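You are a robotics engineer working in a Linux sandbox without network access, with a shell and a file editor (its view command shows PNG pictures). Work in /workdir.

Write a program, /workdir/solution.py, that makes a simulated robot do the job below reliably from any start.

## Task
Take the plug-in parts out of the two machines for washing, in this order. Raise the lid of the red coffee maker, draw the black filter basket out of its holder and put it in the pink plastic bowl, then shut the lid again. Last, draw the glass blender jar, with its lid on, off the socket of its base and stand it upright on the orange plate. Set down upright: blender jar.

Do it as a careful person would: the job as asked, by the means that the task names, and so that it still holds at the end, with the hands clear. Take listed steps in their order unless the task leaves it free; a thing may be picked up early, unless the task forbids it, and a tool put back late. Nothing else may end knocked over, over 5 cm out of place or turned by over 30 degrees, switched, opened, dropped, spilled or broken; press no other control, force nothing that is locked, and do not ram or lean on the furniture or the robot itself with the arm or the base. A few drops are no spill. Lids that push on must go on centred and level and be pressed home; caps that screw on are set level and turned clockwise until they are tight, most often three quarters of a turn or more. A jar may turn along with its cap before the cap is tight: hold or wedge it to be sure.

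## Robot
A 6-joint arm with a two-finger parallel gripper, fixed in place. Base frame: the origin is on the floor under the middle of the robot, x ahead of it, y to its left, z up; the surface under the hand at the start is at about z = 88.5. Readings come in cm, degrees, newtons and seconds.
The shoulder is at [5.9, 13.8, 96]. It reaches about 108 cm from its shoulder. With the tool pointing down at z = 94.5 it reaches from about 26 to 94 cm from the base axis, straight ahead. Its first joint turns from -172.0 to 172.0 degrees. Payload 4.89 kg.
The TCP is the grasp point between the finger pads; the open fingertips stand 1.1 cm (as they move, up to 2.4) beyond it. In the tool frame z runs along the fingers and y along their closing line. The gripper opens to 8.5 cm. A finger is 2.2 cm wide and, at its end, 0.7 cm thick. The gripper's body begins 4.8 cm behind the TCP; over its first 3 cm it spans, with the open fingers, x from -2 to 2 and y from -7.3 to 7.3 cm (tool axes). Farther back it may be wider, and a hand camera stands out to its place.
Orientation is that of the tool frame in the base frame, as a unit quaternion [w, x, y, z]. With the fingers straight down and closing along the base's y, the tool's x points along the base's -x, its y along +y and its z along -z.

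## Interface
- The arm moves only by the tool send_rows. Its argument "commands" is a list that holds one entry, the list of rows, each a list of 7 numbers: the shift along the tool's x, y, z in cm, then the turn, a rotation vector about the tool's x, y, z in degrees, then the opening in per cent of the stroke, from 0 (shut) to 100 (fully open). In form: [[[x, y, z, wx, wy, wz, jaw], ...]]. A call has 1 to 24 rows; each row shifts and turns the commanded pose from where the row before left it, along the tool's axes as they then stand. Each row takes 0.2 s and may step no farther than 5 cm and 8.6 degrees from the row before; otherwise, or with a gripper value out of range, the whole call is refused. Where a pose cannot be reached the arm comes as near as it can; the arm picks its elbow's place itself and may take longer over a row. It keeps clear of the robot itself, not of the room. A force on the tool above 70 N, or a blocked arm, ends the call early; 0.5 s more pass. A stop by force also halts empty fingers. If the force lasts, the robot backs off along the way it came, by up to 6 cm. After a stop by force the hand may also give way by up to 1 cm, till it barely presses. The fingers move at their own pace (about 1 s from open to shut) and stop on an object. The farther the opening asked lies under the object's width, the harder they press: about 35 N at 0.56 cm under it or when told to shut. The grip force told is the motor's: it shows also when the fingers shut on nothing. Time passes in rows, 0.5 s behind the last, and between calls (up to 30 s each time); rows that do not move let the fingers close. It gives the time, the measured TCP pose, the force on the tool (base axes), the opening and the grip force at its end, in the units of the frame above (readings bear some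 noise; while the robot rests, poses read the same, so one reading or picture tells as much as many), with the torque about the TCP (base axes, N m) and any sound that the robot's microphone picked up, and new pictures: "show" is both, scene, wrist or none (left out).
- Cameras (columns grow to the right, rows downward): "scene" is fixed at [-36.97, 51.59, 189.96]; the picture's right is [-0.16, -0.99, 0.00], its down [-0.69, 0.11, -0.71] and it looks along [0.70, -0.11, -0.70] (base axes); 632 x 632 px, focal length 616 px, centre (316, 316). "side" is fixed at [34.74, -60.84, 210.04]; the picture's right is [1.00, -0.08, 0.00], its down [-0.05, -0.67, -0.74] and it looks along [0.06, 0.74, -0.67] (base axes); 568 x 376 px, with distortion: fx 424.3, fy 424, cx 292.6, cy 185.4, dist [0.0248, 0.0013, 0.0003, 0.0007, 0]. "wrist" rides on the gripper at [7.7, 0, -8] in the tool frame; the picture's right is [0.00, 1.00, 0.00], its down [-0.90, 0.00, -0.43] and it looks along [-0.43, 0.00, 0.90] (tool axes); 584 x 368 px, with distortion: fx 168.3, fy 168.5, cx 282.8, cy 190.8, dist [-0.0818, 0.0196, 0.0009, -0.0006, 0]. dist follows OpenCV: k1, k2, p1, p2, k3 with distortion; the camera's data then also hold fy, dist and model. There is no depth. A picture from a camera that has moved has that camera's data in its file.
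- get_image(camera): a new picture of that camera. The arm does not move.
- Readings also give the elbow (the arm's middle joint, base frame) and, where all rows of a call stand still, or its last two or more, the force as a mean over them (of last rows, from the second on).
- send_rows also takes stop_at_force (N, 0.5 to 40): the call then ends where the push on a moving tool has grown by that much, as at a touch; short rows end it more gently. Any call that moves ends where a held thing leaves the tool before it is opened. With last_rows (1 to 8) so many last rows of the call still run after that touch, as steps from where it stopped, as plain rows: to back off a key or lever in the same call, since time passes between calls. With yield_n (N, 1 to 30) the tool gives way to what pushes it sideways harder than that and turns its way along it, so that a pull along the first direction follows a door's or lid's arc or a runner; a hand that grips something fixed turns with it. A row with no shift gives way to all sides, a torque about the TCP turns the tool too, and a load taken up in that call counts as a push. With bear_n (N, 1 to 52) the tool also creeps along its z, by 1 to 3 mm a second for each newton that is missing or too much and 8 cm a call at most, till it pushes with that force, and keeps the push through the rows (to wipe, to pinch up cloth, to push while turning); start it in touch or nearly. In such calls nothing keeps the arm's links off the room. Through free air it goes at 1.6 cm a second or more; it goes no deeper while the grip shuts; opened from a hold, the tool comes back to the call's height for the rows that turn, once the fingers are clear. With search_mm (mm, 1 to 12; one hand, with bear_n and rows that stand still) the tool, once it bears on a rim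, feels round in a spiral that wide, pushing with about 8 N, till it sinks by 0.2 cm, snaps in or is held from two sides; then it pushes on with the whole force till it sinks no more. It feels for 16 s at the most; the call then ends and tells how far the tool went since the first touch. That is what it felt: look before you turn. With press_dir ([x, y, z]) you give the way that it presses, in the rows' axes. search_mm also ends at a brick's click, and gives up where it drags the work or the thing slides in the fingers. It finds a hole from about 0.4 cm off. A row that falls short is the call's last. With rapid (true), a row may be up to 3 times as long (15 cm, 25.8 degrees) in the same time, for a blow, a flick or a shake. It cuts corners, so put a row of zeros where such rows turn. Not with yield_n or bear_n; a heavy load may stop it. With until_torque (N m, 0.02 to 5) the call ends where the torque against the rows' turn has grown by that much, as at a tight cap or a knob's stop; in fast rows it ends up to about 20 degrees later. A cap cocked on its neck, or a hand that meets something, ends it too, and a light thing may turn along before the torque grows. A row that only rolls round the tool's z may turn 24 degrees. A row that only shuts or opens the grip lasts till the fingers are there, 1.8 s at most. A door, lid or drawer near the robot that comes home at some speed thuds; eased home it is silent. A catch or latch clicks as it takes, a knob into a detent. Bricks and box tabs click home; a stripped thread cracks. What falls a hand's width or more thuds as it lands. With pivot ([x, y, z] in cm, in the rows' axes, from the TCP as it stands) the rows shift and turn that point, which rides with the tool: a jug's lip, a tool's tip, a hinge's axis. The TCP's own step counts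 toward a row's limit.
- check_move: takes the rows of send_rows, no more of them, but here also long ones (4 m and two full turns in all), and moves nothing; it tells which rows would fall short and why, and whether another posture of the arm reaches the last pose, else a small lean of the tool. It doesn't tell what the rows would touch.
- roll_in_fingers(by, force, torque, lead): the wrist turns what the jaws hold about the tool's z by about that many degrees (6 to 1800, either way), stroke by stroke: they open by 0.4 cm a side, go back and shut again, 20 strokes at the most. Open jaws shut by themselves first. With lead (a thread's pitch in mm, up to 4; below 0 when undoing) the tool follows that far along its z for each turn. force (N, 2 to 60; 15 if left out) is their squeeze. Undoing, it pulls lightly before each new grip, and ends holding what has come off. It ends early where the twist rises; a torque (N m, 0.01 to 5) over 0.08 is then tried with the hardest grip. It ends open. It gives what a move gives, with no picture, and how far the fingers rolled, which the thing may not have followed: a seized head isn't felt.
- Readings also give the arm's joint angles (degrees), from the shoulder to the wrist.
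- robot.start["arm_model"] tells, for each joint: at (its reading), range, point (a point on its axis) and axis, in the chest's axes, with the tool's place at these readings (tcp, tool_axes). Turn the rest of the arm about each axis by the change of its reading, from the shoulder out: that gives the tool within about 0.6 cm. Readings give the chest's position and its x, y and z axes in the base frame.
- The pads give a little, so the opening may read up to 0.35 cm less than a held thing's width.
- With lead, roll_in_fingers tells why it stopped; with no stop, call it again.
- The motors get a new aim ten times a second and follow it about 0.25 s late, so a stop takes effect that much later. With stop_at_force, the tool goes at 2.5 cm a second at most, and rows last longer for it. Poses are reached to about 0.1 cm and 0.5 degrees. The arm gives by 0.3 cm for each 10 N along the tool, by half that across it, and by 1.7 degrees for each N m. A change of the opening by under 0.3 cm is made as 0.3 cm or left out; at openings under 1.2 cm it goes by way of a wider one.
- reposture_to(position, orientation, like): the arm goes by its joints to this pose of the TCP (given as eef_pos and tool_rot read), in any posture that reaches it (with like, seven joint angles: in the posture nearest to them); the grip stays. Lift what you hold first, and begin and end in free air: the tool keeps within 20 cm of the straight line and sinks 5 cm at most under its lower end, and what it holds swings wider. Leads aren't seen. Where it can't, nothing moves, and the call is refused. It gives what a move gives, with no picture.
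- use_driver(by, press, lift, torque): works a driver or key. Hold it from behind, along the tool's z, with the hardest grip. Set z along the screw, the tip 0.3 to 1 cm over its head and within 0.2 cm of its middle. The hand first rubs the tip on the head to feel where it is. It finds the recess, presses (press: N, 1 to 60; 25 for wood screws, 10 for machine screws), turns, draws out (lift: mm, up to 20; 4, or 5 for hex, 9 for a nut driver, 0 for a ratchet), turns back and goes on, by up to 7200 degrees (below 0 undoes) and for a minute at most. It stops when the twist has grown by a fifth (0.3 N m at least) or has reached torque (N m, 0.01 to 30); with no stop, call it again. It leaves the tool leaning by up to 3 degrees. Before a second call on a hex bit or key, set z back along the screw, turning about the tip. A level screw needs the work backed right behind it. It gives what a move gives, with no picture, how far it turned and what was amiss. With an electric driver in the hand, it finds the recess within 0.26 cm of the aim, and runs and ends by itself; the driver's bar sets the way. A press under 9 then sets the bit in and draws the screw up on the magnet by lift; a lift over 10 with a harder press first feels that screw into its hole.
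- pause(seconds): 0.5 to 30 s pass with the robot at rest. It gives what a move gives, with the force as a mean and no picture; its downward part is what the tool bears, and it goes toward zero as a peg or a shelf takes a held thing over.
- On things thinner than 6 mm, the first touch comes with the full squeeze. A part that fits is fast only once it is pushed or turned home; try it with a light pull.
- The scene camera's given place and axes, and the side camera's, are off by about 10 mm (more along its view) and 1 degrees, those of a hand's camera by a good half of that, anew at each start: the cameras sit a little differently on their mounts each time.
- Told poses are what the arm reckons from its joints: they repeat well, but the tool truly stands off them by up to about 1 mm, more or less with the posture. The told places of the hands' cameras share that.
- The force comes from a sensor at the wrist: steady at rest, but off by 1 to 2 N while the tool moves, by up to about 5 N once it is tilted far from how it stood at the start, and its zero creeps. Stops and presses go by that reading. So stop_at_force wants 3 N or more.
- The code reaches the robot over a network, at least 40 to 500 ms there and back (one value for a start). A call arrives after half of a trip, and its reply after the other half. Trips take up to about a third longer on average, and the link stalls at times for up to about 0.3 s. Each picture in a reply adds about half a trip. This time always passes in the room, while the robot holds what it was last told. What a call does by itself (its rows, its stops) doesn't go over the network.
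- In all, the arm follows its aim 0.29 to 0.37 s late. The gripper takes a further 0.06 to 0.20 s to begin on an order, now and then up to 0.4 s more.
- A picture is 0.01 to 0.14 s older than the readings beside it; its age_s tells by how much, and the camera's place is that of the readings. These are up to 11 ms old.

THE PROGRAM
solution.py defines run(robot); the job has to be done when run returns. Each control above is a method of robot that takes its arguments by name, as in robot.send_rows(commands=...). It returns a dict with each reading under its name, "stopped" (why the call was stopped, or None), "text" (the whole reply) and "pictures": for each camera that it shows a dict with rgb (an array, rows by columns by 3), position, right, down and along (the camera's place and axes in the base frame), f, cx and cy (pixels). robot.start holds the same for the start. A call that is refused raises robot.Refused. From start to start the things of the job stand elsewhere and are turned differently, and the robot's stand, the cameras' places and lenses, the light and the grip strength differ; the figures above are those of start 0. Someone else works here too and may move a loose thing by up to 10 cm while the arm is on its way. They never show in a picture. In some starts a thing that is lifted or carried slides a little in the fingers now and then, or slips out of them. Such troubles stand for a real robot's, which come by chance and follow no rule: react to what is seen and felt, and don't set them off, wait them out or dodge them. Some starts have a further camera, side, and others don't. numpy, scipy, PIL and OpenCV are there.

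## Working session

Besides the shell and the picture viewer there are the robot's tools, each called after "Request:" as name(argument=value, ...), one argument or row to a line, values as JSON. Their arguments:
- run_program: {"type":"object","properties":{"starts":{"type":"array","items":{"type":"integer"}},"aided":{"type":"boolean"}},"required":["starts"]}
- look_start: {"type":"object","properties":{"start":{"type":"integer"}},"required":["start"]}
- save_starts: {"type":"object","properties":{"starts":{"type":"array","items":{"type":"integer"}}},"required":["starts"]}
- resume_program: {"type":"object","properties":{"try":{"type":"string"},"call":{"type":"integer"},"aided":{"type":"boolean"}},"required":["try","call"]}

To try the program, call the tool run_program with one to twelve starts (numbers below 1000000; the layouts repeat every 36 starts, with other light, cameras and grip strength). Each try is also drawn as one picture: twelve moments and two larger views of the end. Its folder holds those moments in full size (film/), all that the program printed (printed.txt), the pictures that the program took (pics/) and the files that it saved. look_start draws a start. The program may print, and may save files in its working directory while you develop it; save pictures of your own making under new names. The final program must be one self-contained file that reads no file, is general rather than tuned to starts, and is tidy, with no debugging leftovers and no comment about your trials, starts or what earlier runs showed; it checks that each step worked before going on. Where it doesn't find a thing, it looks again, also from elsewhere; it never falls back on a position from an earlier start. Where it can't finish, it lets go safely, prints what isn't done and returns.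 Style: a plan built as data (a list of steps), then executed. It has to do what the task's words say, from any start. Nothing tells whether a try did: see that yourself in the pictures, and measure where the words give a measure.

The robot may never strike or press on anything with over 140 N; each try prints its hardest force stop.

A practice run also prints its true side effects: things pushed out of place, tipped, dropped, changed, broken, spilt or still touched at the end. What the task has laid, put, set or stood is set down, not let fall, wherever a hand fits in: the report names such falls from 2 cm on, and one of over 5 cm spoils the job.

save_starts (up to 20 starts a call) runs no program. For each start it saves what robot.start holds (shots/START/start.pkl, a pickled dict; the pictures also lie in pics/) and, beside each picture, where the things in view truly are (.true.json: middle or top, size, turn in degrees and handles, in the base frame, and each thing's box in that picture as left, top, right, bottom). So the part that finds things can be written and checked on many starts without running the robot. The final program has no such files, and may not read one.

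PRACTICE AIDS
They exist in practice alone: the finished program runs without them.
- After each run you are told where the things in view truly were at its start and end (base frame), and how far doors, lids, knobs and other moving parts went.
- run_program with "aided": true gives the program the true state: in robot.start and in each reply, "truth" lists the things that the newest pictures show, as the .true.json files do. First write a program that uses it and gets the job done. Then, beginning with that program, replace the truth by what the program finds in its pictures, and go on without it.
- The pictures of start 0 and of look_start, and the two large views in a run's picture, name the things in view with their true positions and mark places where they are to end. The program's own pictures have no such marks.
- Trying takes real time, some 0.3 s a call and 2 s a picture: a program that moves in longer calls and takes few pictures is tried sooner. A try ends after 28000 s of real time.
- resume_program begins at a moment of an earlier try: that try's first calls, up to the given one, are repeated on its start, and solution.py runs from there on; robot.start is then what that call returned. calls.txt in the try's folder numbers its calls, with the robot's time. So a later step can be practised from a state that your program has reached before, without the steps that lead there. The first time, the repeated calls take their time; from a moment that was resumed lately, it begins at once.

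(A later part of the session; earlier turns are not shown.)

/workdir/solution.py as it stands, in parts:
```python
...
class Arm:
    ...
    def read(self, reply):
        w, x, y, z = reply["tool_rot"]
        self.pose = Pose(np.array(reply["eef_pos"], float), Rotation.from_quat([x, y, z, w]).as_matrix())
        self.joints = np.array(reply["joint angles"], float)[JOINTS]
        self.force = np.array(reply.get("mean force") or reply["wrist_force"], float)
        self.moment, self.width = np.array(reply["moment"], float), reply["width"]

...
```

```bash
cd /workdir; cat src/e_steps.py src/f_plan.py
```

```text
# ---------------------------------------------------------------- finding the things

Target = namedtuple("Target", "name shape good_fit")
HOLDER = Target("coffee maker", holder_shape, 0.45)
BLENDER = Target("blender", blender_shape, 0.45)
BOWL = Target("bowl", bowl_shape, 0.4)
PLATE = Target("plate", plate_shape, 0.4)


class Job:
    """The arm, and what is known about the things so far."""

    def __init__(self, robot):
        self.arm = Arm(robot)
        self.places = {}
        self.machine = None
        self.lid_home = False
        self.carrying = False

    def bearing_of(self, place):
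        return float(bearing(place - self.arm.linkage.foot))

    def near_base(self, azimuth, radius, z, pitch, roll=0.0):
        """A pose close to the robot, with the tool raised outwards."""
        return Pose(self.arm.linkage.foot + radius * heading(azimuth) + z * UP, tool_axes(azimuth, pitch, roll))

    def swing_to(self, azimuth, radius, z, pitch, roll=0.0):
        """Poses that lead round the robot to one close to it."""
        start = self.bearing_of(self.arm.pose.place)
        count = int(abs(azimuth - start) // 45)
        on_the_way = np.linspace(start, azimuth, count + 2)[1:-1]
        return ([self.near_base(a, 54, 123, 36) for a in on_the_way]
                + [self.near_base(azimuth, radius, z, pitch, roll)])

    def spot(self, target, views, near, reach, views_needed=1.0):
        """Note where the views show the target; tells whether they do."""
        place, fit = locate(target.shape, views, near, reach, views_needed)
        if fit >= target.good_fit:
            self.places[target] = place
        return fit >= target.good_fit

    def find(self, target, lookouts, views_needed=0.4):
        """Look for the target round its last place, from one lookout after the other."""
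        for pose in lookouts:
            if self.arm.strain(pose) < 15:
                if self.spot(target, [self.arm.look(pose, step=2.5)], self.places[target], 14, views_needed):
                    return self.places[target]
        raise Trouble(f"the {target.name} is not to be seen")


def facing(place, yaw, distance, z, pitch):
    """A pose at a distance from a place, with the tool raised towards it."""
    return Pose(place - distance * heading(yaw) + z * UP, tool_axes(yaw, pitch))


def survey(job):
    """Sweep the counter with the wrist camera, and more widely for what is still missing."""
    arm = job.arm
    arm.move(Pose(level(arm.pose.place) + 120 * UP, arm.pose.axes), jaw=100)
    here = job.bearing_of(arm.pose.place)
    arm.move(job.near_base(here, 48, 122, 35))
    way = 1 if here < 0 else -1
    sweeps = [[(-40 * way, 133, 64, 0), (0, 133, 64, 0), (40 * way, 133, 64, 0),
               (25 * way, 120, 20, 35), (-25 * way, 120, 20, -35)],
              [(-60 * way, 120, 22, 0), (-20 * way, 129, 55, 0), (20 * way, 129, 55, 0), (60 * way, 120, 22, 0)],
              [(70 * way, 133, 64, 0), (0, 120, 10, 0), (-70 * way, 133, 64, 0)]]
    for sweep in sweeps:
        for azimuth, z, pitch, roll in sweep:
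            arm.look(*job.swing_to(azimuth, 52 if pitch > 45 else 44, z, pitch, roll))
        arm.calibrate()
        for target, views_needed in ((HOLDER, 1.5), (BLENDER, 1.5), (BOWL, 0.7), (PLATE, 0.7)):
            job.spot(target, arm.views, arm.linkage.foot + 30 * heading(0), 90, views_needed)
        if all_found(job):
            return


def all_found(job):
    return all(target in job.places for target in (HOLDER, BLENDER, BOWL, PLATE))


# ---------------------------------------------------------------- the coffee maker's lid

def measure_coffee_maker(job):
    """Look at the machine from both sides and from its front, for its axis and its heading."""
    arm, views = job.arm, []
    arm.move(*job.swing_to(job.bearing_of(job.places[HOLDER]), 52, 125, 45), jaw=100)
    for aside in (-22, 25, 0):
        rough = job.places[HOLDER]
        views.append(arm.look(facing(rough, job.bearing_of(rough) + aside, 22, 129.5, 54)))
        job.spot(HOLDER, views + arm.views[:-len(views)] * (len(views) < 2), rough, 16)
    arm.calibrate()
    if not job.spot(HOLDER, views, job.places[HOLDER], 6):
        raise Trouble("the coffee maker is not to be seen")
    side, fit = logo_side(views, job.places[HOLDER])
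    if fit < 0.4:
        raise Trouble("the coffee maker's front is not to be seen")
    views.append(arm.look(front_lookout(CoffeeMaker(job.places[HOLDER], side + 180))))
    job.spot(HOLDER, views, job.places[HOLDER], 2)
    job.machine = CoffeeMaker(job.places[HOLDER], logo_side(views, job.places[HOLDER])[0] + 180)


def front_lookout(machine):
    return Pose(machine.ahead(14, 126), tool_axes(machine.yaw - 5, 62))


def see_lid(job):
    """The angle and sideways offset of the lid; the angle is None if the lid does not stand up."""
    machine = job.machine
    view = job.arm.look(Pose(machine.ahead(12, 136), tool_axes(machine.yaw - 3, 82)), jaw=100)
    angle, offset, fit = machine.raised_lid([view])
    return (angle, offset) if fit > 0.25 else (None, 0.0)


def raise_lid(job):
    """Put the shut fingertips under the lid's tab and push it up along its arc."""
    arm, machine = job.arm, job.machine
    axes = tool_axes(machine.yaw - 8, 80)

    def under(angle, along):
        return with_tip(machine.on_lid(angle, along, -0.3), axes, [-FINGER_HALF_WIDTH, 0, FINGERTIP])

    arm.move(front_lookout(machine), under(-1, 25), jaw=0)
    arm.move(under(-1, 20.7), step=1, feel=6)
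    arc = [under(angle, np.interp(angle, [5, 14], [20.7, 19.3])) for angle in np.linspace(2, 79, 21)]
    arm.move(*arc, step=2, feel=10)
    arm.move(arm.shifted(-4 * machine.back))


def lid_is_up(job):
    angle, _ = see_lid(job)
    return angle is not None and angle > 70


def pull_lid_forward(job, angle, offset):
    """Pinch the tab by its sides and draw the lid half way down, where the fingers get behind it."""
    arm, machine = job.arm, job.machine
    axes = tool_axes(machine.yaw, 85)

    def at_tab(angle, short=1.1):
        return with_tip(machine.on_lid(angle, 21.0, 0, offset), axes, [0, 0, short])

    arm.move(at_tab(angle, 8), jaw=85)
    arm.move(at_tab(angle), step=1.5, feel=6)
    arm.grip(49)
    with suppress(Slipped):
        arm.move(*map(at_tab, np.linspace(angle, 45, 10)[1:]), step=1.5, feel=15)
    arm.grip(85)
    arm.move(arm.shifted(-5 * machine.back))


def shut_lid(job):
    """Bring the lid down along its arc with the shut fingertips and press it home."""
    arm, machine = job.arm, job.machine
    arm.move(Pose(machine.ahead(20, 128), tool_axes(machine.yaw - 10, 55)), jaw=100)
    angle, offset = see_lid(job)
    if angle is not None and angle > 48:
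        pull_lid_forward(job, angle, offset)
        if (see_lid(job)[0] or 0) > 50:
            raise Trouble("the lid did not come forward")
    axes, tip = tool_axes(machine.yaw - 5, 78), np.array([FINGER_HALF_WIDTH, 0, FINGERTIP])

    def over(angle, along=20.0):
        return with_tip(machine.on_lid(angle, along, 0.4), axes, tip)

    arm.move(over(44, 27), jaw=0)
    arm.move(over(54, 24), over(54), feel=8, step=2)
    arm.move(*map(over, np.linspace(50, 6, 12)), step=2, feel=8)
    touched = arm.move(over(-3), step=0.4, feel=5)
    job.lid_home = touched and (arm.pose.place + arm.pose.axes @ tip)[2] < HINGE_Z + 1.2
    arm.move(arm.shifted(3 * UP), front_lookout(machine))


def lid_is_shut(job):
    return job.lid_home and see_lid(job)[0] is None


# ---------------------------------------------------------------- the filter basket

BAIL_IN_FINGERS = [0, 0, 1.0]


def across_bail(machine, bail, pitch):
    """Tool axes that lean away from the raised lid and close across the bail, the camera left or in front."""
    fingers = tool_axes(machine.yaw, pitch)[:, 2]
    closing = unit(np.cross(fingers, heading(bail)))
    if np.cross(closing, fingers) @ heading(machine.yaw + 125) < 0:
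        closing = -closing
    return np.column_stack([np.cross(closing, fingers), closing, fingers])


def draw_basket(job):
    """Take the basket by its bail and draw it out of the holder, clear of the raised lid."""
    arm, machine = job.arm, job.machine
    view = arm.look(Pose(machine.ahead(10, 131), tool_axes(machine.yaw, 58)),
                    Pose(machine.ahead(0, 124.5), tool_axes(machine.yaw, 40)), jaw=100)
    bail, fit = bail_lie([view], machine.axis)
    if fit < 0.25:
        arm.move(Pose(machine.ahead(12, 131), tool_axes(machine.yaw, 58)))
        raise Trouble("the basket's bail is not to be seen in the holder")

    def at_bail(pitch, rise=0.0, ahead=0.0):
        return with_tip(machine.ahead(ahead, BAIL_Z + rise), across_bail(machine, bail, pitch), BAIL_IN_FINGERS)

    arm.move(at_bail(42, 7, 2.5), at_bail(30, 3.5, 2), jaw=30)
    arm.move(at_bail(30), step=1, feel=6)
    job.carrying = True
    if not 0.3 < arm.grip(0) < 1.2:
        raise Slipped("the fingers missed the bail")
    arm.move(at_bail(30, 4), at_bail(38, 7, 1), at_bail(52, 11.8, 2.5), step=1.5, feel=10)
    arm.move(at_bail(52, 11.8, 17), step=2.5)
    return across_bail(machine, bail, 30)


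def lower_basket(job, axes):
    """Carry the basket over the bowl, wherever that now stands, and set it down in it."""
    arm = job.arm

    def over_bowl(height, aside=0.0):
        point = job.places[BOWL] + (BOWL_FLOOR + BAIL_HEIGHT + height) * UP
        return with_tip(point - aside * unit(level(axes[:, 0])), axes, BAIL_IN_FINGERS)

    def cost(swing):
        nonlocal axes
        axes = turn(UP, swing) @ upright
        return arm.strain(over_bowl(19, 8), over_bowl(0)) + abs(swing) / 10

    upright = axes
    axes = turn(UP, min(range(-100, 41, 20), key=cost)) @ upright
    job.find(BOWL, [over_bowl(19, aside) for aside in (8, 18, -4)])
    for _ in range(4):
        aim = job.places[BOWL]
        arm.move(over_bowl(14), step=2.5)
        if np.linalg.norm(job.find(BOWL, [over_bowl(8), over_bowl(14, 8), over_bowl(19, 18)]) - aim) > 2:
            continue
        arm.move(over_bowl(8), step=2)
        if not arm.move(over_bowl(2.5), step=1, feel=4):
            arm.move(over_bowl(-1.5), step=0.3, feel=3)
        if arm.pose.place[2] < over_bowl(2.5).place[2]:
            return
        arm.move(arm.shifted(8 * UP), step=2)
    raise Trouble("the basket does not go down into the bowl")


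def move_basket(job):
    arm = job.arm
    lower_basket(job, draw_basket(job))
    arm.grip(30)
    job.carrying = False
    arm.move(arm.shifted(-4 * arm.pose.axes[:, 2]), step=1, feel=4)


def basket_is_in_bowl(job):
    arm, axes = job.arm, job.arm.pose.axes
    above = level(arm.pose.place)
    view = arm.look(Pose(above + 120 * UP, axes))
    bowl, bowl_fit = locate(filled_bowl_shape, [view], job.places[BOWL], 12, 0.5)
    basket, basket_fit = locate(basket_shape, [view], bowl, 2, 0.5)
    return bowl_fit > 0.4 and basket_fit > 0.2 and np.linalg.norm(basket - bowl) < 3


# ---------------------------------------------------------------- the blender jar

GRIP_Z, JAR_LIFT = 119.0, 5.5
BAR_IN_FINGERS = [0, 0, 0.4]
JAR_GRIPS = [(56, 20), (60, 18), (64, 15), (68, 12)]
JAR_SAG = 5.0


def measure_jar(job):
    """Look at the blender from three sides; gives its views and the bearing of the jar's handle."""
    arm, views = job.arm, []
    arm.move(*job.swing_to(job.bearing_of(job.places[BLENDER]), 57, 124, 42), jaw=100)
    for aside in (28, 4, -20):
        rough = job.places[BLENDER]
        views.append(arm.look(facing(rough, job.bearing_of(rough) + aside, 20, 133, 64)))
        job.spot(BLENDER, views, rough, 12)
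    arm.calibrate()
    if not job.spot(BLENDER, views, job.places[BLENDER], 4):
        raise Trouble("the blender jar is not to be seen")
    handle, fit = handle_side(views, job.places[BLENDER])
    if fit < 0.25:
        raise Trouble("the jar's handle is not to be seen")
    return views, handle


def draw_jar(job):
    """Take the jar by the bar of its handle, one finger through it, and lift it off the socket.

    Gives the upward force on the empty tool's hanging load and the side on which the jar hangs.
    """
    arm = job.arm
    views, handle = measure_jar(job)
    axis = job.places[BLENDER]
    side = np.sign(wrap(handle - job.bearing_of(axis)))
    bar = axis + BAR_RADIUS * heading(handle)

    def at_bar(short=0.0, rise=0.0):
        return with_tip(bar + (GRIP_Z + rise) * UP, axes, np.add(BAR_IN_FINGERS, [0, 0, short]))

    for pitch, askew in JAR_GRIPS:
        axes = tool_axes(handle - side * (90 + askew), pitch)
        if arm.strain(at_bar(10), at_bar(0, 3)) < 1:
            break
    for short in (10, 5):
        views.append(arm.look(at_bar(short), jaw=36))
        bars = grid(bar, 1.0, 0.05)
        bar, fit = peak(bars, bar_fit(views, bars))
    if bar_fit(views[-1:], bar[None])[0] < 0.15:
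        arm.move(at_bar(12))
        raise Trouble("the jar's handle is not where it was")
    arm.move(at_bar(4))
    if arm.move(at_bar(), step=0.5, feel=5) and apart(arm.pose, at_bar())[0] > 1:
        arm.move(at_bar(12), step=1.5)
        raise Trouble("the fingers met the jar's handle")
    job.carrying = True
    if not 1.1 < arm.grip(0) < 2.3:
        raise Slipped("the fingers missed the jar's handle")
    arm.weigh()
    unloaded = arm.moment
    lift = next((rise for rise in (JAR_LIFT, 5.0, 4.5) if arm.strain(at_bar(0, rise)) < 15), 4.0)
    arm.move(at_bar(0, lift), step=0.5, feel=25)
    arm.weigh()
    if np.linalg.norm(level(arm.moment - unloaded)) < 0.3 or arm.pose.place[2] < at_bar(0, lift - 1).place[2]:
        raise Slipped("the jar did not come along")
    arm.move(arm.shifted(-18 * heading(handle - side * 90)), step=1.5)
    return Pose(axes.T @ (axis + JAR_FOOT_Z * UP - at_bar().place), axes)


def lower_jar(job, hold):
    """Carry the jar over the plate, wherever that now stands, and set it down on it."""
    arm = job.arm
    sag = turn(np.cross(UP, unit(level(hold.axes[:, 2]))), JAR_SAG)
    foot, upright = hold.axes.T @ sag @ hold.axes @ hold.place, sag.T @ hold.axes

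    def over_plate(height, swing, back=0.0):
        axes = turn(UP, swing) @ upright
        point = job.places[PLATE] + (PLATE_FLOOR + height) * UP - back * unit(level(axes[:, 2]))
        return with_tip(point, axes, foot)

    def best_swing():
        return min(range(-80, 41, 10), key=lambda swing: abs(swing) / 10 + arm.strain(
            over_plate(13, swing), over_plate(0, swing), over_plate(0, swing, 4)))

    swing = best_swing()
    arm.move(over_plate(14, swing), step=1.5)
    for _ in range(4):
        aim = job.places[PLATE]
        lookouts = [over_plate(6, swing), over_plate(10, swing, 12), over_plate(10, swing - 40, 6),
                    over_plate(10, swing + 40, 6), over_plate(14, swing, 22)]
        if np.linalg.norm(job.find(PLATE, lookouts, 0.3) - aim) < 2:
            break
        swing = best_swing()
    arm.move(over_plate(5.5, swing), step=1.5)
    hanging = arm.weigh()
    if not arm.move(over_plate(-2, swing), step=0.3, feel=5):
        raise Trouble("the jar did not meet the plate")
    for _ in range(12):
        if arm.weigh() - hanging > 7:
            break
        arm.move(arm.shifted(-0.15 * UP))


def leave_handle(job):
    """Open, and draw the inner finger out of the handle without lifting it."""
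    arm = job.arm
    for jaw in (19, 22, 38):
        arm.grip(jaw)
    job.carrying = False
    back = -unit(level(arm.pose.axes[:, 2]))
    arm.move(arm.shifted(-1.0 * UP), step=0.5, feel=6)
    out = arm.shifted(4.5 * back)
    for _ in range(4):
        if not arm.move(out, step=0.5, feel=4):
            return arm.move(arm.shifted(-5 * arm.pose.axes[:, 2]), step=1.5, feel=4)
        out = Pose(out.place - 0.7 * UP, out.axes)
        arm.move(arm.shifted(-0.7 * UP - 0.3 * back), step=0.5, feel=6)
    raise Trouble("the finger does not come out of the jar's handle")


def look_at_plate(job):
    """See the plate again with an empty hand."""
    azimuth = job.bearing_of(job.places[PLATE])
    job.arm.move(*job.swing_to(azimuth, 50, 120, 12), jaw=100)
    job.find(PLATE, [job.near_base(azimuth + aside, radius, 120, pitch)
                     for aside, radius, pitch in ((0, 48, 8), (-20, 52, 22), (20, 52, 22), (0, 48, -10))], 0.6)


def move_jar(job):
    lower_jar(job, draw_jar(job))
    leave_handle(job)


def jar_is_on_plate(job):
    arm, plate = job.arm, job.places[PLATE]
    yaw, views = bearing(arm.pose.axes[:, 2]), []
    for pose in (Pose(level(arm.pose.place) + 122 * UP, tool_axes(yaw, 40)), facing(plate, yaw - 40, 14, 122, 40)):
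        views.append(arm.look(pose))
        jar, fit = locate(lambda gap: jar_shape(gap, PLATE_FLOOR), views, plate, 8)
        job.spot(PLATE, views, plate, 4, 0.4)
        if fit > 0.3 and np.linalg.norm(jar - job.places[PLATE]) < 5:
            return True
    return False


# ---------------------------------------------------------------- the plan

Step = namedtuple("Step", "name act worked tries")

PLAN = [
    Step("find the machines, the bowl and the plate", survey, all_found, 1),
    Step("measure the coffee maker", measure_coffee_maker, lambda job: job.machine is not None, 2),
    Step("raise the coffee maker's lid", raise_lid, lid_is_up, 3),
    Step("put the filter basket in the bowl", move_basket, basket_is_in_bowl, 4),
    Step("shut the coffee maker's lid", shut_lid, lid_is_shut, 3),
    Step("find the plate again", look_at_plate, lambda job: True, 2),
    Step("stand the blender jar on the plate", move_jar, jar_is_on_plate, 3),
]


def let_go(job):
    """Set down what is still held, open and draw the fingers back."""
    arm = job.arm
    if not job.carrying:
        return
    with suppress(Trouble):
        if arm.width > 0.3:
            arm.move(Pose(level(arm.pose.place) + (COUNTER + 6) * UP, arm.pose.axes), step=0.5, feel=7)
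    job.carrying = False
    arm.grip(36)
    arm.move(arm.shifted(-6 * arm.pose.axes[:, 2]), step=1, feel=6)


def carry_out(job, step):
    for _ in range(step.tries):
        try:
            step.act(job)
            if step.worked(job):
                return True
            print(f"{step.name}: the check shows that it did not work")
        except (Trouble, job.arm.robot.Refused) as trouble:
            print(f"{step.name}: {trouble}")
            with suppress(Trouble, job.arm.robot.Refused):
                let_go(job)
    return False


def run(robot):
    job = Job(robot)
    for number, step in enumerate(PLAN):
        if not carry_out(job, step):
            print("Not done: " + "; ".join(left.name for left in PLAN[number:]))
            return
        print(f"Done: {step.name}")
```

```bash
cd /workdir; cat dev/x9.py; cat dev/harness.py; cat dev/ed.py; cat dev/sh.py
```

```text
def jar_in_tool(arm, tag=''):
    r = arm.robot.send_rows(commands=[[[0,0,0,0,0,0,arm.jaw]]*2], show='wrist'); arm.read(r)
    T = {t['name']: t for t in r['truth']}
    f = unit(level(arm.pose.axes[:, 2])); B = np.array([f, np.cross(UP, f), UP])
    s = '%s z%.1f w%.2f g%.0f F%s M%s' % (tag, arm.pose.place[2], arm.width, r['finger_force'], (B@arm.force).round(1), (B@arm.moment).round(2))
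    if 'blender lid' in T and 'blender rotor' in T:
        l, b = (np.array(T[n]['centre']) for n in ('blender lid', 'blender rotor')); a = unit(l - b)
        s += ' foot %s fwd %.1f left %.1f spin %.0f' % ((B @ (b - 3.5 * a - arm.pose.place)).round(1), *np.degrees(B @ a)[:2], wrap(T['blender lid']['yaw']+90-bearing(f)))
    elif 'blender jar' in T: s += ' jar %s tilt %s' % ((B@(T['blender jar']['centre']-arm.pose.place)).round(1), T['blender jar']['tilt'])
    print(s)
def flip(arm, azimuth):
    pose = Pose(arm.linkage.foot + 56 * heading(azimuth) + 122 * UP, tool_axes(azimuth + 15, 90, 90))
    arm.move(pose); q = arm.joints; print('before', q.round())
    like = arm.linkage.solve(pose, (q - [0, 10, 20, 180, 0, 180]) * [1, 1, 1, 1, -1, 1]); print(like.round())
    x, y, z, w = Rotation.from_matrix(pose.axes).as_quat()
    r = arm.robot.reposture_to(position=pose.place.tolist(), orientation=[w, x, y, z], like=np.insert(like, 2, 0).tolist())
    arm.read(r); print(r['text'][-300:], r['stopped'], arm.joints.round())
def run(robot):
    arm = Arm(robot)
    T = {t['name']: t for t in robot.start['truth']}
    axis, handle = level(np.array(T['blender lid']['centre'])), T['blender lid']['yaw'] + 180
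    def at(deep, radius, z, lean, pitch=90):
        axes = tool_axes(handle - 90 + SKEW, pitch, 90 - lean)
        return with_tip(axis + radius * heading(handle) + z * UP, axes, [0, 0, -deep])
    flip(arm, bearing(axis - arm.linkage.foot) - 5)
    arm.move(at(-16, 7, 120, 0), jaw=60); print(arm.joints.round())
    print(arm.move(at(-6, 7.0, 112, 0), step=1.5, feel=4)); jar_in_tool(arm, 'before')
    print(arm.move(at(0.6, 7.0, 112, 0), step=.5, feel=4)); jar_in_tool(arm, 'in')
    print(arm.move(at(0.9, 6.9, 113.6, 5), step=.3, feel=4, jaw=100)); jar_in_tool(arm, 'open')
    for h in (.5, 1, 1.5, 2.5, 5):
        arm.move(at(0.9, 6.85, 113.6 + h, 8), step=.5, feel=25); jar_in_tool(arm, h)
    arm.move(arm.shifted(-12 * heading(handle - 90)), step=2.5); jar_in_tool(arm, 'back')
    arm.move(arm.shifted(-8 * heading(handle)), arm.shifted(-8 * heading(handle-90)), arm.pose, step=4); jar_in_tool(arm, 'shake')
    print(arm.joints.round())


# ================================================================ practice harness
import pickle as _pickle, sys as _sys
_TRACE = []
def _where():
    f, names = _sys._getframe(2), []
    while f:
        n = f.f_code.co_name
        if n not in ('send', 'send_rows', 'run', '_run', 'carry_out', '<lambda>', '<module>', 'wrapped', '<listcomp>') and f.f_globals is globals(): names.append(n if len(names) else n); last = f
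        f = f.f_back
    return '<'.join(names[:3])
def _fmt(x):
    if isinstance(x, (tuple, list)): return '(' + ' '.join(_fmt(y) for y in x) + ')'
    if isinstance(x, np.ndarray): return '[' + ' '.join('%.2f' % y for y in x.ravel()) + ']'
    return '%.2f' % x if isinstance(x, (float, np.floating)) else str(x)
def _wrap(fn, name):
    def wrapped(*a, **k):
        out = fn(*a, **k)
        _TRACE.append('      = %s %s %s' % (name, getattr(a[0], '__name__', ''), _fmt(out)))
        return out
    return wrapped
for _n in ('locate', 'logo_side', 'handle_side', 'bail_lie', 'mount_offset', 'peak_bar'):
    if _n in globals(): globals()[_n] = _wrap(globals()[_n], _n)
CoffeeMaker.raised_lid = _wrap(CoffeeMaker.raised_lid, 'lid')
class _Spy:
    def __init__(s, robot):
        s.robot, s.start, s.Refused, s.log, s.n, s.last = robot, robot.start, robot.Refused, [], 0, {}
        s.truth(robot.start)
    def truth(s, r):
        for t in r.get('truth') or []:
            key = {k: t[k] for k in ('centre', 'yaw', 'tilt', 'now') if k in t}
            if t['name'] in ('plastic bowl', 'plastic plate', 'filter basket', 'blender jar', 'blender base', 'coffee maker', 'coffee maker lid', 'blender lid') and s.last.get(t['name']) != key:
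                s.last[t['name']] = key; _TRACE.append('      TRUE %s %s' % (t['name'], ' '.join(str(v) for v in key.values())))
    def note(s, r, k):
        s.n += 1; w = _where(); q = np.array(r['joint angles'])[JOINTS].round().astype(int)
        heard = [l for l in r['text'].split('\n') if 'sound' in l or 'heard' in l or 'out of reach' in l]
        _TRACE.append('%d %.0fs %s p%s F%s M%s w%.2f q%s %s %s %s' % (s.n, r['t'], w, r['eef_pos'], r.get('mean force') or r['wrist_force'], r['moment'], r['width'], q.tolist(), 'feel%s' % k['stop_at_force'] if 'stop_at_force' in k else '', (r['stopped'] or '')[:60], ' '.join(heard)))
        if r.get('pictures'): s.log.append(dict(tag=str(s.n), where=w, r=dict(r))); s.truth(r)
        return r
    def send_rows(s, **k): return s.note(s.robot.send_rows(**k), k)
    def get_image(s, **k): return s.note(s.robot.get_image(**k), k)
    def __getattr__(s, n): return getattr(s.robot, n)
_run = run
def run(robot):
    spy = _Spy(robot)
    try: _run(spy)
    finally:
        open('trace.txt', 'w').write('\n'.join(_TRACE).replace(', ', ' ') + '\n'); _pickle.dump(spy.log, open('log.pkl', 'wb'))
def sub(f,a,b):
    f='/workdir/'+f; s=open(f).read(); assert s.count(a)>=1,(f,a); open(f,'w').write(s.replace(a,b))
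def fun(f,name,new):
    """replace a top-level def (or a method, if new is indented)"""
    import re
    f='/workdir/'+f; s=open(f).read(); ind=re.match(' *',new).group()
    a=s.index('\n'+ind+'def '+name+'(')+1
    m=re.search(r'\n\n+(?= {0,%d}\S)'%len(ind),s[a:])
    b=a+m.start() if m else len(s.rstrip('\n'))
    open(f,'w').write(s[:a]+new.rstrip('\n')+s[b:])
import sys
from lib import *
# usage: sh.py cols width run:tag,tag run:tag
cols,W=int(sys.argv[1]),int(sys.argv[2]); ims=[]
for spec in sys.argv[3:]:
    run,tags=spec.split(':'); L=pickle.load(open(glob.glob(f'/workdir/runs/*{run}')[0]+'/log.pkl','rb'))
    for t in tags.split(','):
        for e in L:
            if t==e['tag'] or (not t.isdigit() and t in e.get('where','')):
                for cam,p in e['r']['pictures'].items():
                    im=(255*(p['rgb']/255.)**.7).astype(np.uint8); im=up(im) if cam=='wrist' else im
                    im=cv2.resize(im,(W,int(W*im.shape[0]/im.shape[1])),interpolation=cv2.INTER_AREA if W<im.shape[1] else cv2.INTER_CUBIC)
                    cv2.putText(im,run.split('start')[-1]+':'+e['tag'],(3,14),0,.5,(255,255,0),1); ims.append(im)
tile(ims,cols)
```

```bash
cd /workdir; ls runs | tail -12; cat runs/017*/printed.txt | cut -c1-200; tail -3 solution.py; grep -n "SKEW" solution.py | head
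```

```text
009_start3
010_start20
011_start20
012_start20
013_start0
013_start10
013_start20
013_start3
014_start3
015_start3
016_start3
017_start3
before [ 25.   2. 130. 223.  40.  90.]
[ 25. -11. 110.   8. -40. -90.]
98, 0.097, 0.7, 0.701]
wrist_force: [-2.6, 1.5, 0.7]
moment: [-0.12, 0.02, -0.54]
width: 8.47
finger_force: 0.0
joint angles: [24.7, -11.5, 0.0, 109.8, 8.5, -40.4, -90.0]
elbow: [-2.0, -2.9, 137.61]
chest position: [-0.02, -0.01, 95.98]
chest axes: [[1.0, 0.0, 0.0], [0.0, 1.0, 0.0], [0.0, 0.0, 1.0]] None [ 25. -12. 110.   8. -40. -90.]
[ 55.  13.  88.  10. -78. -90.]
False
before z112.1 w5.08 g0 F[-0.2  3.3  0.3] M[-0.03  0.06 -0.61] foot [  5.5  -7.1 -10.1] fwd 0.0 left 0.0 spin -4
True
in z111.9 w5.08 g0 F[0.4 3.  0.3] M[-0.03  0.07 -0.57] foot [-0.5 -7.  -9.9] fwd 0.0 left 0.0 spin -4
True
open z112.0 w8.47 g0 F[0.1 2.8 0.5] M[-0.03  0.08 -0.57] foot [ -0.6  -6.9 -10. ] fwd 0.0 left 0.0 spin -4
0.5 z113.8 w8.51 g0 F[-7.5 -3.1 -5.4] M[-0.06 -0.28  0.57] foot [ -1.3  -6.5 -11.8] fwd -0.1 left 0.3 spin -8
1 z114.0 w8.60 g1 F[-10.4 -11.  -17.1] M[-0.06 -0.48  1.38] foot [ -1.4  -6.6 -12. ] fwd -0.1 left 0.3 spin -7
1.5 z114.2 w8.45 g0 F[0.1 1.9 1.8] M[ 0.38 -0.   -0.41] foot [ -1.5  -6.5 -12.2] fwd 0.0 left 0.0 spin -10
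2.5 z115.6 w8.65 g2 F[-4.4 -3.2 -6.7] M[ 0.3  -0.35  0.45] foot [ -1.5  -6.8 -12.6] fwd -1.3 left 1.0 spin -11
5 z119.0 w8.65 g2 F[ 0.2  3.2 -9. ] M[ 0.53 -0.09 -0.6 ] foot [ -1.6  -7.  -12.6] fwd -0.8 left 1.7 spin -10
back z119.0 w8.65 g2 F[ 0.5  3.1 -8.8] M[ 0.54 -0.07 -0.56] foot [ -1.6  -6.9 -12.7] fwd -0.7 left 1.5 spin -10
shake z119.0 w8.65 g2 F[ 0.   2.9 -8.9] M[ 0.54 -0.09 -0.55] foot [ -1.5  -7.  -12.6] fwd -0.4 left 1.6 spin -8
[ 58.  21.  79.   9. -83. -99.]
    arm.move(arm.shifted(-12 * heading(handle - 90)), step=2.5); jar_in_tool(arm, 'back')
    arm.move(arm.shifted(-8 * heading(handle)), arm.shifted(-8 * heading(handle-90)), arm.pose, step=4); jar_in_tool(arm, 'shake')
    print(arm.joints.round())
993:SKEW=4
1017:        axes = tool_axes(handle - 90 + SKEW, pitch, 90 - lean)
```

```bash
cd /workdir; ls runs/017*/ runs/017*/film; cat dev/geo.py; cat dev/mock2.py
```

```text
runs/017_start3/:
calls.txt
film
film.png
pics
printed.txt
solution.py

runs/017_start3/film:
00_189s.png
01_189s.png
02_200s.png
03_200s.png
04_214s.png
05_214s.png
06_226s.png
07_226s.png
08_239s.png
09_239s.png
10_246s.png
11_246s.png
from base import *
import json,glob
np.set_printoptions(precision=1,suppress=True,linewidth=170)
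def layouts(n=36):
    out=[]
    for s in range(n):
        d=pickle.load(open(f'../shots/{s}/start.pkl','rb')); th={}
        for f in glob.glob(f'../shots/{s}/pics/*.true.json'):
            for t in json.load(open(f))['things']: th[t['name']]=t
        b=th['filter basket']; yaw=b['yaw']+84; O=np.array(b['centre'])*[1,1,0]
        out.append(dict(s=s,d=d,th=th,yaw=yaw,O=O,W=(lambda O,yaw:(lambda x,y,z:O+Rz(yaw)@[x,y,z]))(O,yaw),L=(lambda O,yaw:(lambda P:(P-O)@Rz(yaw)))(O,yaw)))
    return out
def hand(h):
    e=1.1+np.sqrt(5.75**2-(h-.55)**2)-4.4; t=h/4.25
    prof=[(h+.8,e,1.1),(h+1.0,e-3.3,1.1),(h+3.2,e-5.0,1.7),(6.2+.6*t,-6.4-2.3*t,1.8),(3.8,-9,3.0),(3.8,-14,3.8)]
    P=[]
    for a,b in zip(prof,prof[1:]):
        for u in np.linspace(0,1,8):
            y,z,w=np.array(a)*(1-u)+np.array(b)*u
            P+=[(x,s*y,z) for x in(-w,0,w) for s in(-1,1)]
    P+=[(x,y,z) for x in (6.5,9.9) for y in(-1.6,1.6) for z in(-8,-10,-11.6)]+[(-5.8,y,z) for y in(-2,2) for z in(-8,-12)]
    return np.array(P)
if __name__=='__main__':
  J=np.array([6.5,49,0]); bar=J+9.4*Rz(108)[:,0]
  for pitch in (65,55,45,38):
    for dl in (0,10,20,30):
        row=[]
        for zg in (117,119):
            R=tool(18-dl,pitch); cj=9;cm=9
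            for h,back in ((0.8,0),(1.4,0),(1.4,2),(1.4,4)):
                P=hand(h)@R.T+bar+[0,0,zg]-(0.5+back)*R[:,2]
                r=np.linalg.norm(P[:,:2]-J[:2],axis=1); z=P[:,2]
                cj=min(cj,np.min(np.hypot(np.maximum(z-126.3,0),np.maximum(r-np.where(z>125,6.5,4.45+(z-106)*.074),0))))
                Q=(P-[-4.5,61.5,114.3])@Rz(38); cm=min(cm,np.min(np.linalg.norm(np.c_[np.maximum(-Q[:,0],0),np.maximum(-Q[:,1],0),np.maximum(Q[:,2],0)],axis=1)))
            row+=[cj,cm]
        print(pitch,dl,np.array(row))
  Ls=layouts()
  for pitch,dl in ((55,15),(45,20),(45,30),(38,25)):
    qs=[]
    for l in Ls:
        k=Kin(l['d']); R=tool(l['yaw']+18-dl,pitch); q,ok=k.ik(l['W'](*bar[:2],123),R,k.at,100); qs.append(np.r_[q,ok])
    qs=np.array(qs); print(pitch,dl,qs.min(0),qs.max(0))
import lib,sys,json,glob,pickle,io,contextlib,numpy as np
from lib import *
from geo import layouts,hand
np.set_printoptions(precision=1,suppress=True,linewidth=170)
class FakeView:
    def __init__(s,*a): pass
    def shift(s,o): pass
class Mock:
    class Refused(Exception): pass
    def __init__(s,l,move=(0,0)):
        s.l=l; s.start=l['d']; s.k=Linkage(l['d']); s.q=s.k.zero.copy(); s.pose=s.k.tool; s.w=8.5; s.rec=[]; s.held=None; s.lid=8.8; s.down=0; s.n=0
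        s.O=l['O']; s.J=l['W'](6.5,49,0); s.bar=s.J+9.4*heading(l['yaw']+108); s.cm=CoffeeMaker(s.O,l['yaw']+6); s.t=0
    def send_rows(s,commands,stop_at_force=None,show=None):
        stop=None; s.n+=1; f=sys._getframe(1); names=[]
        while f: names.append(f.f_code.co_name); f=f.f_back
        who=[n for n in names if n not in('send','move','look','grip','weigh','find','<listcomp>')][0]
        for r in commands[0]:
            assert np.linalg.norm(r[:3])<=5 and np.linalg.norm(r[3:6])<=8.6
            p=s.pose.place+s.pose.axes@r[:3]; R=s.pose.axes@Rotation.from_rotvec(r[3:6],degrees=True).as_matrix(); s.pose=Pose(p,R); s.t+=.2
            s.w=r[6]*.085
            if r[6]>0: s.held=None
            elif np.linalg.norm(p-s.O-118*UP)<1.5 and s.lid>70: s.held='b'
            elif np.linalg.norm(p-s.bar-119*UP)<1.5: s.held='j'; s.z0=getattr(s,'z0',p[2])
            if s.held: s.w={'b':.57,'j':1.58}[s.held]
            if who=='raise_lid': s.lid=79.5
            if who=='pull_lid_forward': s.lid=43
            q=s.k.solve(s.pose,s.q); ok=q is not None
            if ok and (q[0]<-105 or q[1]<np.interp(q[0],[25,30,35,45,75,120],[-60,-31,-21,-17,-15,3])): s.body=getattr(s,'body',set())|{(who,int(q[0]/3)*3,int(q[1]/3)*3)}
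            dq=np.abs(q-s.q).max() if ok else 0; s.q=q if ok else s.q
            z=R[:,2]; top=max(p[2]-29.8*z[2]+3.9*np.hypot(*z[:2]),p[2]-24.2*z[2]+4)
            P=s.l['L'](hand(max(s.w/2,.0))@R.T+p); cyl=lambda x,y,r,h:np.hypot(np.maximum(np.hypot(P[:,0]-x,P[:,1]-y)-r,0),np.maximum(P[:,2]-h,0)).min()
            Q=(P-[-4.5,61.5,114.3])@turn(UP,38); mw=np.min(np.linalg.norm(np.c_[np.maximum(-Q[:,0],0),np.maximum(-Q[:,1],0),np.maximum(Q[:,2],0)],axis=1))
            s.rec.append((who,[ok,dq,*s.q,top,cyl(0,0,9,122.5 if s.lid>1 else 119.5),cyl(6.5,49,6.5,128.5),cyl(4,24.7,6,109),mw]))
            if stop_at_force and r[:3]@R[2]<0:
                if who=='shut_lid' and (p+R@[1.1,0,2.4])[2]<119.2: stop='force'; s.lid=0
                if s.held=='b' and p[2]<99.3: stop='force'
                if s.held=='j' and p[2]<107.4: stop='force'; s.down=1
            if stop: break
        x,y,z,w=Rotation.from_matrix(s.pose.axes).as_quat(); q=s.q
        return {'eef_pos':s.pose.place.tolist(),'tool_rot':[w,x,y,z],'wrist_force':[0,0,9*s.down],'moment':[.8*(s.held=='j' and s.pose.place[2]>s.z0+1),0,0],'width':s.w,'joint angles':[q[0],q[1],0,*q[2:]],'stopped':stop,'text':'','pictures':{'wrist':None}}
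def trial(l,shift=np.zeros(3)):
    m=Mock(l); tc=lambda n:level(np.array(l['th'][n]['centre']))+turn(UP,l['yaw'])@shift
    def locate(shape,views,mid,reach,need=1):
        n=shape.__name__
        return {'holder_shape':m.O,'blender_shape':m.J,'bowl_shape':tc('plastic bowl'),'filled_bowl_shape':tc('plastic bowl'),'basket_shape':tc('plastic bowl')}.get(n,tc('plastic plate')),.9
    lib.locate=locate; lib.View=FakeView; lib.mount_offset=lambda v:np.zeros(6); lib.logo_side=lambda v,a:(l['yaw']+186,1); lib.handle_side=lambda v,a:(l['yaw']+108,1)
    lib.bail_lie=lambda v,a:((l['yaw']+96)%180,1); lib.bar_fit=lambda v,b:1-np.linalg.norm(b-m.bar,axis=1)
    lib.CoffeeMaker.raised_lid=lambda s,v:(m.lid,0,1. if m.lid>25 else 0)
    out=io.StringIO()
    with contextlib.redirect_stdout(out): lib.run(m)
    return m,[x for x in out.getvalue().split('\n') if x and not x.startswith('Done')]
if __name__=='__main__':
    Ls=layouts(); A={}; sh=np.array([*map(float,sys.argv[1:3]),0.]) if len(sys.argv)>2 else np.zeros(3)
    for l in Ls:
        m,msg=trial(l,sh); bad=sorted({w for w,r in m.rec if not r[0]})
        if msg or bad or hasattr(m,'body'): print(l['s'],bad,msg[:3],list(getattr(m,'body',[]))[:4])
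        for w,r in m.rec: A.setdefault(w,[]).append(r+[l['s']])
    print('calls',m.n,'t',m.t); print('%22s'%'','dq, q1 q2 q3 q4 q5 q6 ranges, top, clear cm/blender/moka/microwave')
    for w,r in A.items():
        r=np.array(r,float); print('%22s'%w,'%3.0f'%r[:,1].max(),' '.join('%4.0f..%-4.0f'%(r[:,i].min(),r[:,i].max()) for i in range(2,8)),'%.1f'%r[:,8].max(),r[:,9:13].min(0))
```

```bash
cd /workdir; (cat src/[a-z]_*.py; echo "SKEW=12"; cat dev/x9.py) > solution.py; python -c "import ast;ast.parse(open('solution.py').read())"
```

```text
(no output)
```

Request:
resume_program(
  try="013_start3",
  call=74,
  aided=true,
)

```text
start 3: the program ran to its end; ended at 246 s after 23 calls; force stops 0; side effects: blender jar is still touched; picture: runs/018_start3/film.png
truly, at the start (base frame, cm): coffee maker lid middle [76.9, 44.1, 120.2], turned to 8.8 degrees (shut 0.0, open 82.0); filter basket middle [74.9, 41.7, 113.0], turned -39.0 degrees; plastic bowl middle [54.0, 11.0, 91.8], turned -103.0 degrees; blender jar middle [43.3, 81.8, 113.8], turned 153.0 degrees; plastic plate middle [21.6, 55.2, 89.5], turned -5.0 degrees
truly, at the end (base frame, cm): coffee maker lid middle [76.7, 44.0, 118.7], turned to -0.0 degrees (shut 0.0, open 82.0); filter basket middle [54.1, 11.0, 94.1], turned -38.0 degrees; plastic bowl middle [54.0, 11.0, 91.8], turned -103.0 degrees; blender jar middle [38.1, 73.0, 117.3], turned -179.0 degrees; plastic plate middle [21.6, 55.2, 89.5], turned -5.0 degrees; blender lid middle [40.2, 75.7, 129.6], turned 1.0 degrees; microwave power dial middle [22.9, 79.7, 106.3], turned to 0.0 degrees (shut 0.0, open 140.0); microwave time dial middle [22.9, 79.6, 100.0], turned to -0.0 degrees (shut 0.0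, open 240.0); blender dial middle [41.5, 74.2, 94.9], turned to 0.0 degrees (shut 0.0, open 120.0); microwave start button middle [25.1, 80.0, 93.7], slid to -0.0 (shut 0.0, open 0.3); blender base middle [44.9, 81.0, 95.8], turned -27.0 degrees; microwave stop button middle [20.9, 80.5, 93.7], slid to -0.0 (shut 0.0, open 0.3); strainer middle [61.8, 79.0, 119.1], turned -45.0 degrees; blender base plug middle [50.8, 93.2, 94.5], turned -45.0 degrees; moka pot top middle [62.2, 62.5, 102.9], turned 15.0 degrees; microwave door middle [2.3, 83.4, 102.5], turned to 0.0 degrees (shut 0.0, open 95.0)
truly, parts that move: coffee maker lid turns from 0 (shut) to 82 (open) degrees: 8.8 at the start, -0 to 8.8 on the way, -0 at the end; microwave power dial turns from 0 (shut) to 140 (open) degrees: 0 at the start, 0 to 0 on the way, 0 at the end; blender rotor turns from 0 (shut) to 360 (open) degrees: 0 at the start, 0 to 0.1 on the way, 0.1 at the end; microwave time dial turns from 0 (shut) to 240 (open) degrees: -0 at the start, -0 to -0 on the way, -0 at the end; blender dial turns from 0 (shut) to 120 (open) degrees: 0 at the start, 0 to 0 on the way, 0 at the end; microwave start button slides from 0 (shut) to 3 (open) mm: -0 at the start, -0 to -0 on the way, -0 at the end; microwave stop button slides from 0 (shut) to 3 (open) mm: -0 at the start, -0 to -0 on the way, -0 at the end; microwave door turns from 0 (shut) to 95 (open) degrees: 0 at the start, 0 to 0 on the way, 0 at the end
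before [ 25.   2. 130. 223.  40.  90.]
[ 25. -11. 110.   8. -40. -90.]
98, 0.097, 0.7, 0.701]
wrist_force: [-2.6, 1.5, 0.7]
moment: [-0.12, 0.02, -0.54]
width: 8.47
finger_force: 0.0
joint angles: [24.7, -11.5, 0.0, 109.8, 8.5, -40.4, -90.0]
elbow: [-2.0, -2.9, 137.61]
chest position: [-0.02, -0.01, 95.98]
chest axes: [[1.0, 0.0, 0.0], [0.0, 1.0, 0.0], [0.0, 0.0, 1.0]] None [ 25. -12. 110.   8. -40. -90.]
[ 49.  14.  87.  10. -64. -90.]
False
before z112.0 w5.08 g0 F[0.3 2.9 0.5] M[-0.03  0.1  -0.55] foot [  4.6  -6.8 -10. ] fwd 0.0 left 0.0 spin -12
False
in z112.0 w5.08 g0 F[0.4 2.6 0.3] M[-0.04  0.07 -0.51] foot [ -2.   -6.8 -10. ] fwd 0.0 left 0.0 spin -12
False
open z113.6 w8.47 g0 F[ 1.   1.3 -0.2] M[ 0.01  0.09 -0.5 ] foot [ -2.4  -6.6 -11.6] fwd 0.0 left 0.0 spin -12
0.5 z114.0 w8.51 g0 F[-0.4  1.8 -3.2] M[ 0.28 -0.11 -0.58] foot [ -2.2  -6.7 -11.9] fwd 0.7 left 0.7 spin -10
1 z114.5 w8.51 g0 F[-0.8  1.7 -4.6] M[ 0.24 -0.1  -0.6 ] foot [ -2.3  -6.8 -12.4] fwd 1.2 left 0.9 spin -8
1.5 z115.0 w8.60 g1 F[-0.1  2.3 -9.2] M[ 0.52 -0.03 -0.54] foot [ -2.3  -6.7 -12.8] fwd 2.5 left 0.4 spin -5
2.5 z116.1 w8.60 g2 F[-0.2  2.3 -8.9] M[ 0.52  0.   -0.52] foot [ -2.2  -6.8 -12.8] fwd 4.3 left 0.9 spin -1
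5 z118.5 w8.51 g1 F[ 0.9  2.5 -9.1] M[ 0.53  0.04 -0.51] foot [ -1.8  -6.8 -12.8] fwd 11.6 left 2.0 spin 16
back z118.5 w8.51 g1 F[ 0.9  2.4 -9. ] M[ 0.53  0.01 -0.49] foot [ -1.8  -6.8 -12.8] fwd 11.7 left 1.9 spin 16
shake z118.5 w8.51 g2 F[ 0.6  2.5 -8.9] M[ 0.52  0.05 -0.52] foot [ -1.9  -6.8 -12.9] fwd 11.7 left 1.9 spin 16
[ 53.  21.  80.  10. -68. -98.]
```

```bash
cd /workdir; cat dev/x8.py | tail -22; for r in 014 015 016; do echo == $r; cat runs/${r}_start3/printed.txt | cut -c1-170; done; python -c "import mujoco" 
```

```text
        l, b = (np.array(T[n]['centre']) for n in ('blender lid', 'blender rotor')); a = unit(l - b)
        s += ' foot %s fwd %.1f left %.1f spin %.0f' % ((B @ (b - 3.5 * a - arm.pose.place)).round(1), *np.degrees(B @ a)[:2], wrap(T['blender lid']['yaw']+90-bearing(f)))
    elif 'blender jar' in T: s += ' jar %s tilt %s' % ((B@(T['blender jar']['centre']-arm.pose.place)).round(1), T['blender jar']['tilt'])
    print(s)
def run(robot):
    arm = Arm(robot)
    T = {t['name']: t for t in robot.start['truth']}
    axis, handle = level(np.array(T['blender lid']['centre'])), T['blender lid']['yaw'] + 180
    def at(deep, radius, z, lean, pitch=90):
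        axes = tool_axes(handle - 90 + SKEW, pitch, 90 - lean)
        return with_tip(axis + radius * heading(handle) + z * UP, axes, [0, 0, -deep])
    p = at(-14, 7.2, 124, 90, 70)
    arm.move(p, at(-12, 7.2, 122, 3), jaw=JAW0); print(arm.joints.round())
    print(arm.move(at(-6, 7.15, Z0, 3), step=1.5, feel=5)); jar_in_tool(arm, 'before')
    print(arm.move(at(D0, 7.1, Z0, 3), step=.5, feel=4)); jar_in_tool(arm, 'in')
    for j in JAWS: arm.grip(j); jar_in_tool(arm, 'jaw')
    print(arm.move(at(D1, 7.05, Z0, 5), step=.5, feel=4)); jar_in_tool(arm, 'deep')
    for h in LIFTS:
        arm.move(at(D1, 7.0, Z0 + h, 7), step=.5, feel=25); jar_in_tool(arm, h)
    arm.move(arm.shifted(-12 * heading(handle - 90)), step=2.5); jar_in_tool(arm, 'back')
    arm.move(arm.shifted(-8 * heading(handle)), arm.pose, step=4); jar_in_tool(arm, 'shake')
    print(arm.joints.round())
== 014
False
open z119.2 w3.08 F[-1.7  0.9  0.2] M[-0.1  -0.09 -0.18] foot [  3.5  -8.9 -17.2] fwd 0.0 left 0.0
shut z119.2 w1.56 F[-1.8 -1.6  0.2] M[-0.17 -0.12 -0.22] foot [  3.5  -8.7 -17.2] fwd -0.0 left 0.4
0.5 z119.2 w1.56 F[ 0.7 -3.9 -7.3] M[-0.18 -0.27 -0.15] foot [  3.3  -8.7 -17.2] fwd 0.4 left 0.4
1 z120.2 w1.56 F[  1.1  -4.7 -10.1] M[-0.29 -0.15 -0.2 ] foot [  3.4  -8.7 -17.1] fwd 0.2 left 0.6
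1.5 z121.1 w1.61 F[-1.1  0.9 -8.4] M[ 0.53  0.06 -0.2 ] foot [  1.4  -8.  -17.8] fwd 3.3 left -2.9
2 z121.2 w1.61 F[-1.  -1.6 -7.8] M[ 0.16  0.01 -0.22] foot [  1.8  -8.6 -18. ] fwd 6.2 left -0.1
3 z122.5 w1.87 F[-1.4  0.8 -8.9] M[ 0.52 -0.01 -0.2 ] foot [  0.6  -6.5 -19.1] fwd 8.8 left -7.0
4 z123.2 w1.91 F[-1.4  0.9 -9.4] M[ 0.55  0.05 -0.19] foot [  0.5  -6.3 -19.1] fwd 9.4 left -7.7
5.5 z124.7 w1.91 F[-1.   0.9 -9.6] M[ 0.55  0.03 -0.19] foot [  0.5  -6.2 -19.1] fwd 9.2 left -7.9
8 z127.3 w1.61 F[-1.3  1.1 -9.2] M[ 0.2   0.26 -0.21] foot [ -0.4  -3.6 -21.6] fwd 26.9 left -0.5
back z127.3 w1.61 F[-1.1  0.8 -9.5] M[ 0.23  0.24 -0.17] foot [ -0.6  -3.5 -21.5] fwd 27.6 left -0.6
wait z127.3 w1.61 F[-1.1  0.8 -9.5] M[ 0.23  0.2  -0.18] foot [ -0.6  -3.5 -21.5] fwd 27.6 left -0.6
== 015
False
open z117.5 w3.08 F[-2.7  2.7  1.5] M[-0.19 -0.04 -0.31] foot [  1.4  -9.5 -15.5] fwd 0.0 left 0.0
shut z117.5 w1.61 F[-1.  -2.   0.4] M[-0.18 -0.03 -0.26] foot [  1.3  -9.1 -15.4] fwd -0.1 left 0.2
1 z117.9 w1.61 F[ -2.   -4.9 -10.3] M[-0.07  0.13 -0.31] foot [  1.2  -9.1 -15.5] fwd 0.2 left 0.1
2 z120.1 w1.91 F[-1.1  0.7 -8.9] M[ 0.63  0.02 -0.18] foot [  0.7  -6.9 -16.7] fwd 0.6 left -7.8
3 z120.5 w1.96 F[-0.9  0.9 -8.8] M[ 0.62  0.06 -0.21] foot [  0.6  -6.9 -16.7] fwd 1.4 left -8.0
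5.5 z123.1 w2.40 F[-0.9  0.7 -9. ] M[ 0.51  0.06 -0.21] foot [  0.3  -4.2 -18.2] fwd 3.8 left -16.8
8 z125.5 w2.40 F[-1.2  0.8 -9. ] M[ 0.52  0.02 -0.18] foot [  0.2  -4.1 -18.2] fwd 4.0 left -17.0
back z125.4 w1.61 F[-1.   1.  -9.3] M[ 0.04  0.19 -0.25] foot [ -3.1  -1.8 -20. ] fwd 37.6 left -0.1
wait z125.5 w1.61 F[-1.   1.1 -9.4] M[ 0.08  0.16 -0.21] foot [ -3.1  -1.8 -20. ] fwd 37.6 left -0.1
== 016
[ 59.  28.  95. 214.  86.  87.]
False
before z117.3 w3.41 g0 F[-0.1  3.2  0.4] M[-0.05  0.05 -0.58] foot [  6.   -7.2 -15.3] fwd 0.0 left 0.0 spin 0
False
in z117.3 w3.41 g0 F[-0.3  3.1  0.4] M[-0.03  0.11 -0.57] foot [ -0.3  -7.1 -15.3] fwd 0.0 left 0.0 spin -0
jaw z117.5 w6.71 g0 F[0.6 3.1 3.1] M[-0.01  0.05 -0.61] foot [ -0.4  -7.  -15.5] fwd 0.0 left 0.0 spin -0
jaw z117.5 w7.77 g0 F[1.6 2.8 3.1] M[-0.03 -0.04 -0.57] foot [ -0.4  -7.  -15.5] fwd 0.0 left 0.0 spin 2
True
deep z117.3 w7.81 g0 F[1.5 0.9 1.1] M[-0.01  0.07 -0.54] foot [ -0.8  -7.  -15.3] fwd -0.1 left 0.2 spin -2
1 z118.1 w7.83 g0 F[-1.1  1.9 -9.2] M[ 0.38  0.08 -0.62] foot [ -1.   -6.9 -15.7] fwd -0.9 left 0.5 spin -5
2 z119.3 w7.83 g0 F[ 0.3  2.9 -9.1] M[ 0.56 -0.04 -0.55] foot [ -1.   -6.9 -15.7] fwd -1.1 left 0.4 spin -5
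5 z122.3 w7.83 g0 F[ 0.2  3.  -9.4] M[ 0.55 -0.11 -0.59] foot [ -1.   -7.1 -15.7] fwd -1.1 left 1.0 spin -5
back z122.3 w7.92 g0 F[ 0.2  3.4 -9. ] M[ 0.56 -0.05 -0.65] foot [ -0.9  -7.1 -15.6] fwd -1.0 left 0.7 spin -4
shake z122.3 w7.92 g0 F[ 0.1  3.  -9.2] M[ 0.57 -0.1  -0.58] foot [ -0.9  -7.1 -15.7] fwd -1.0 left 0.7 spin -4
[ 59.  29.  93. 212.  86.  83.]
```

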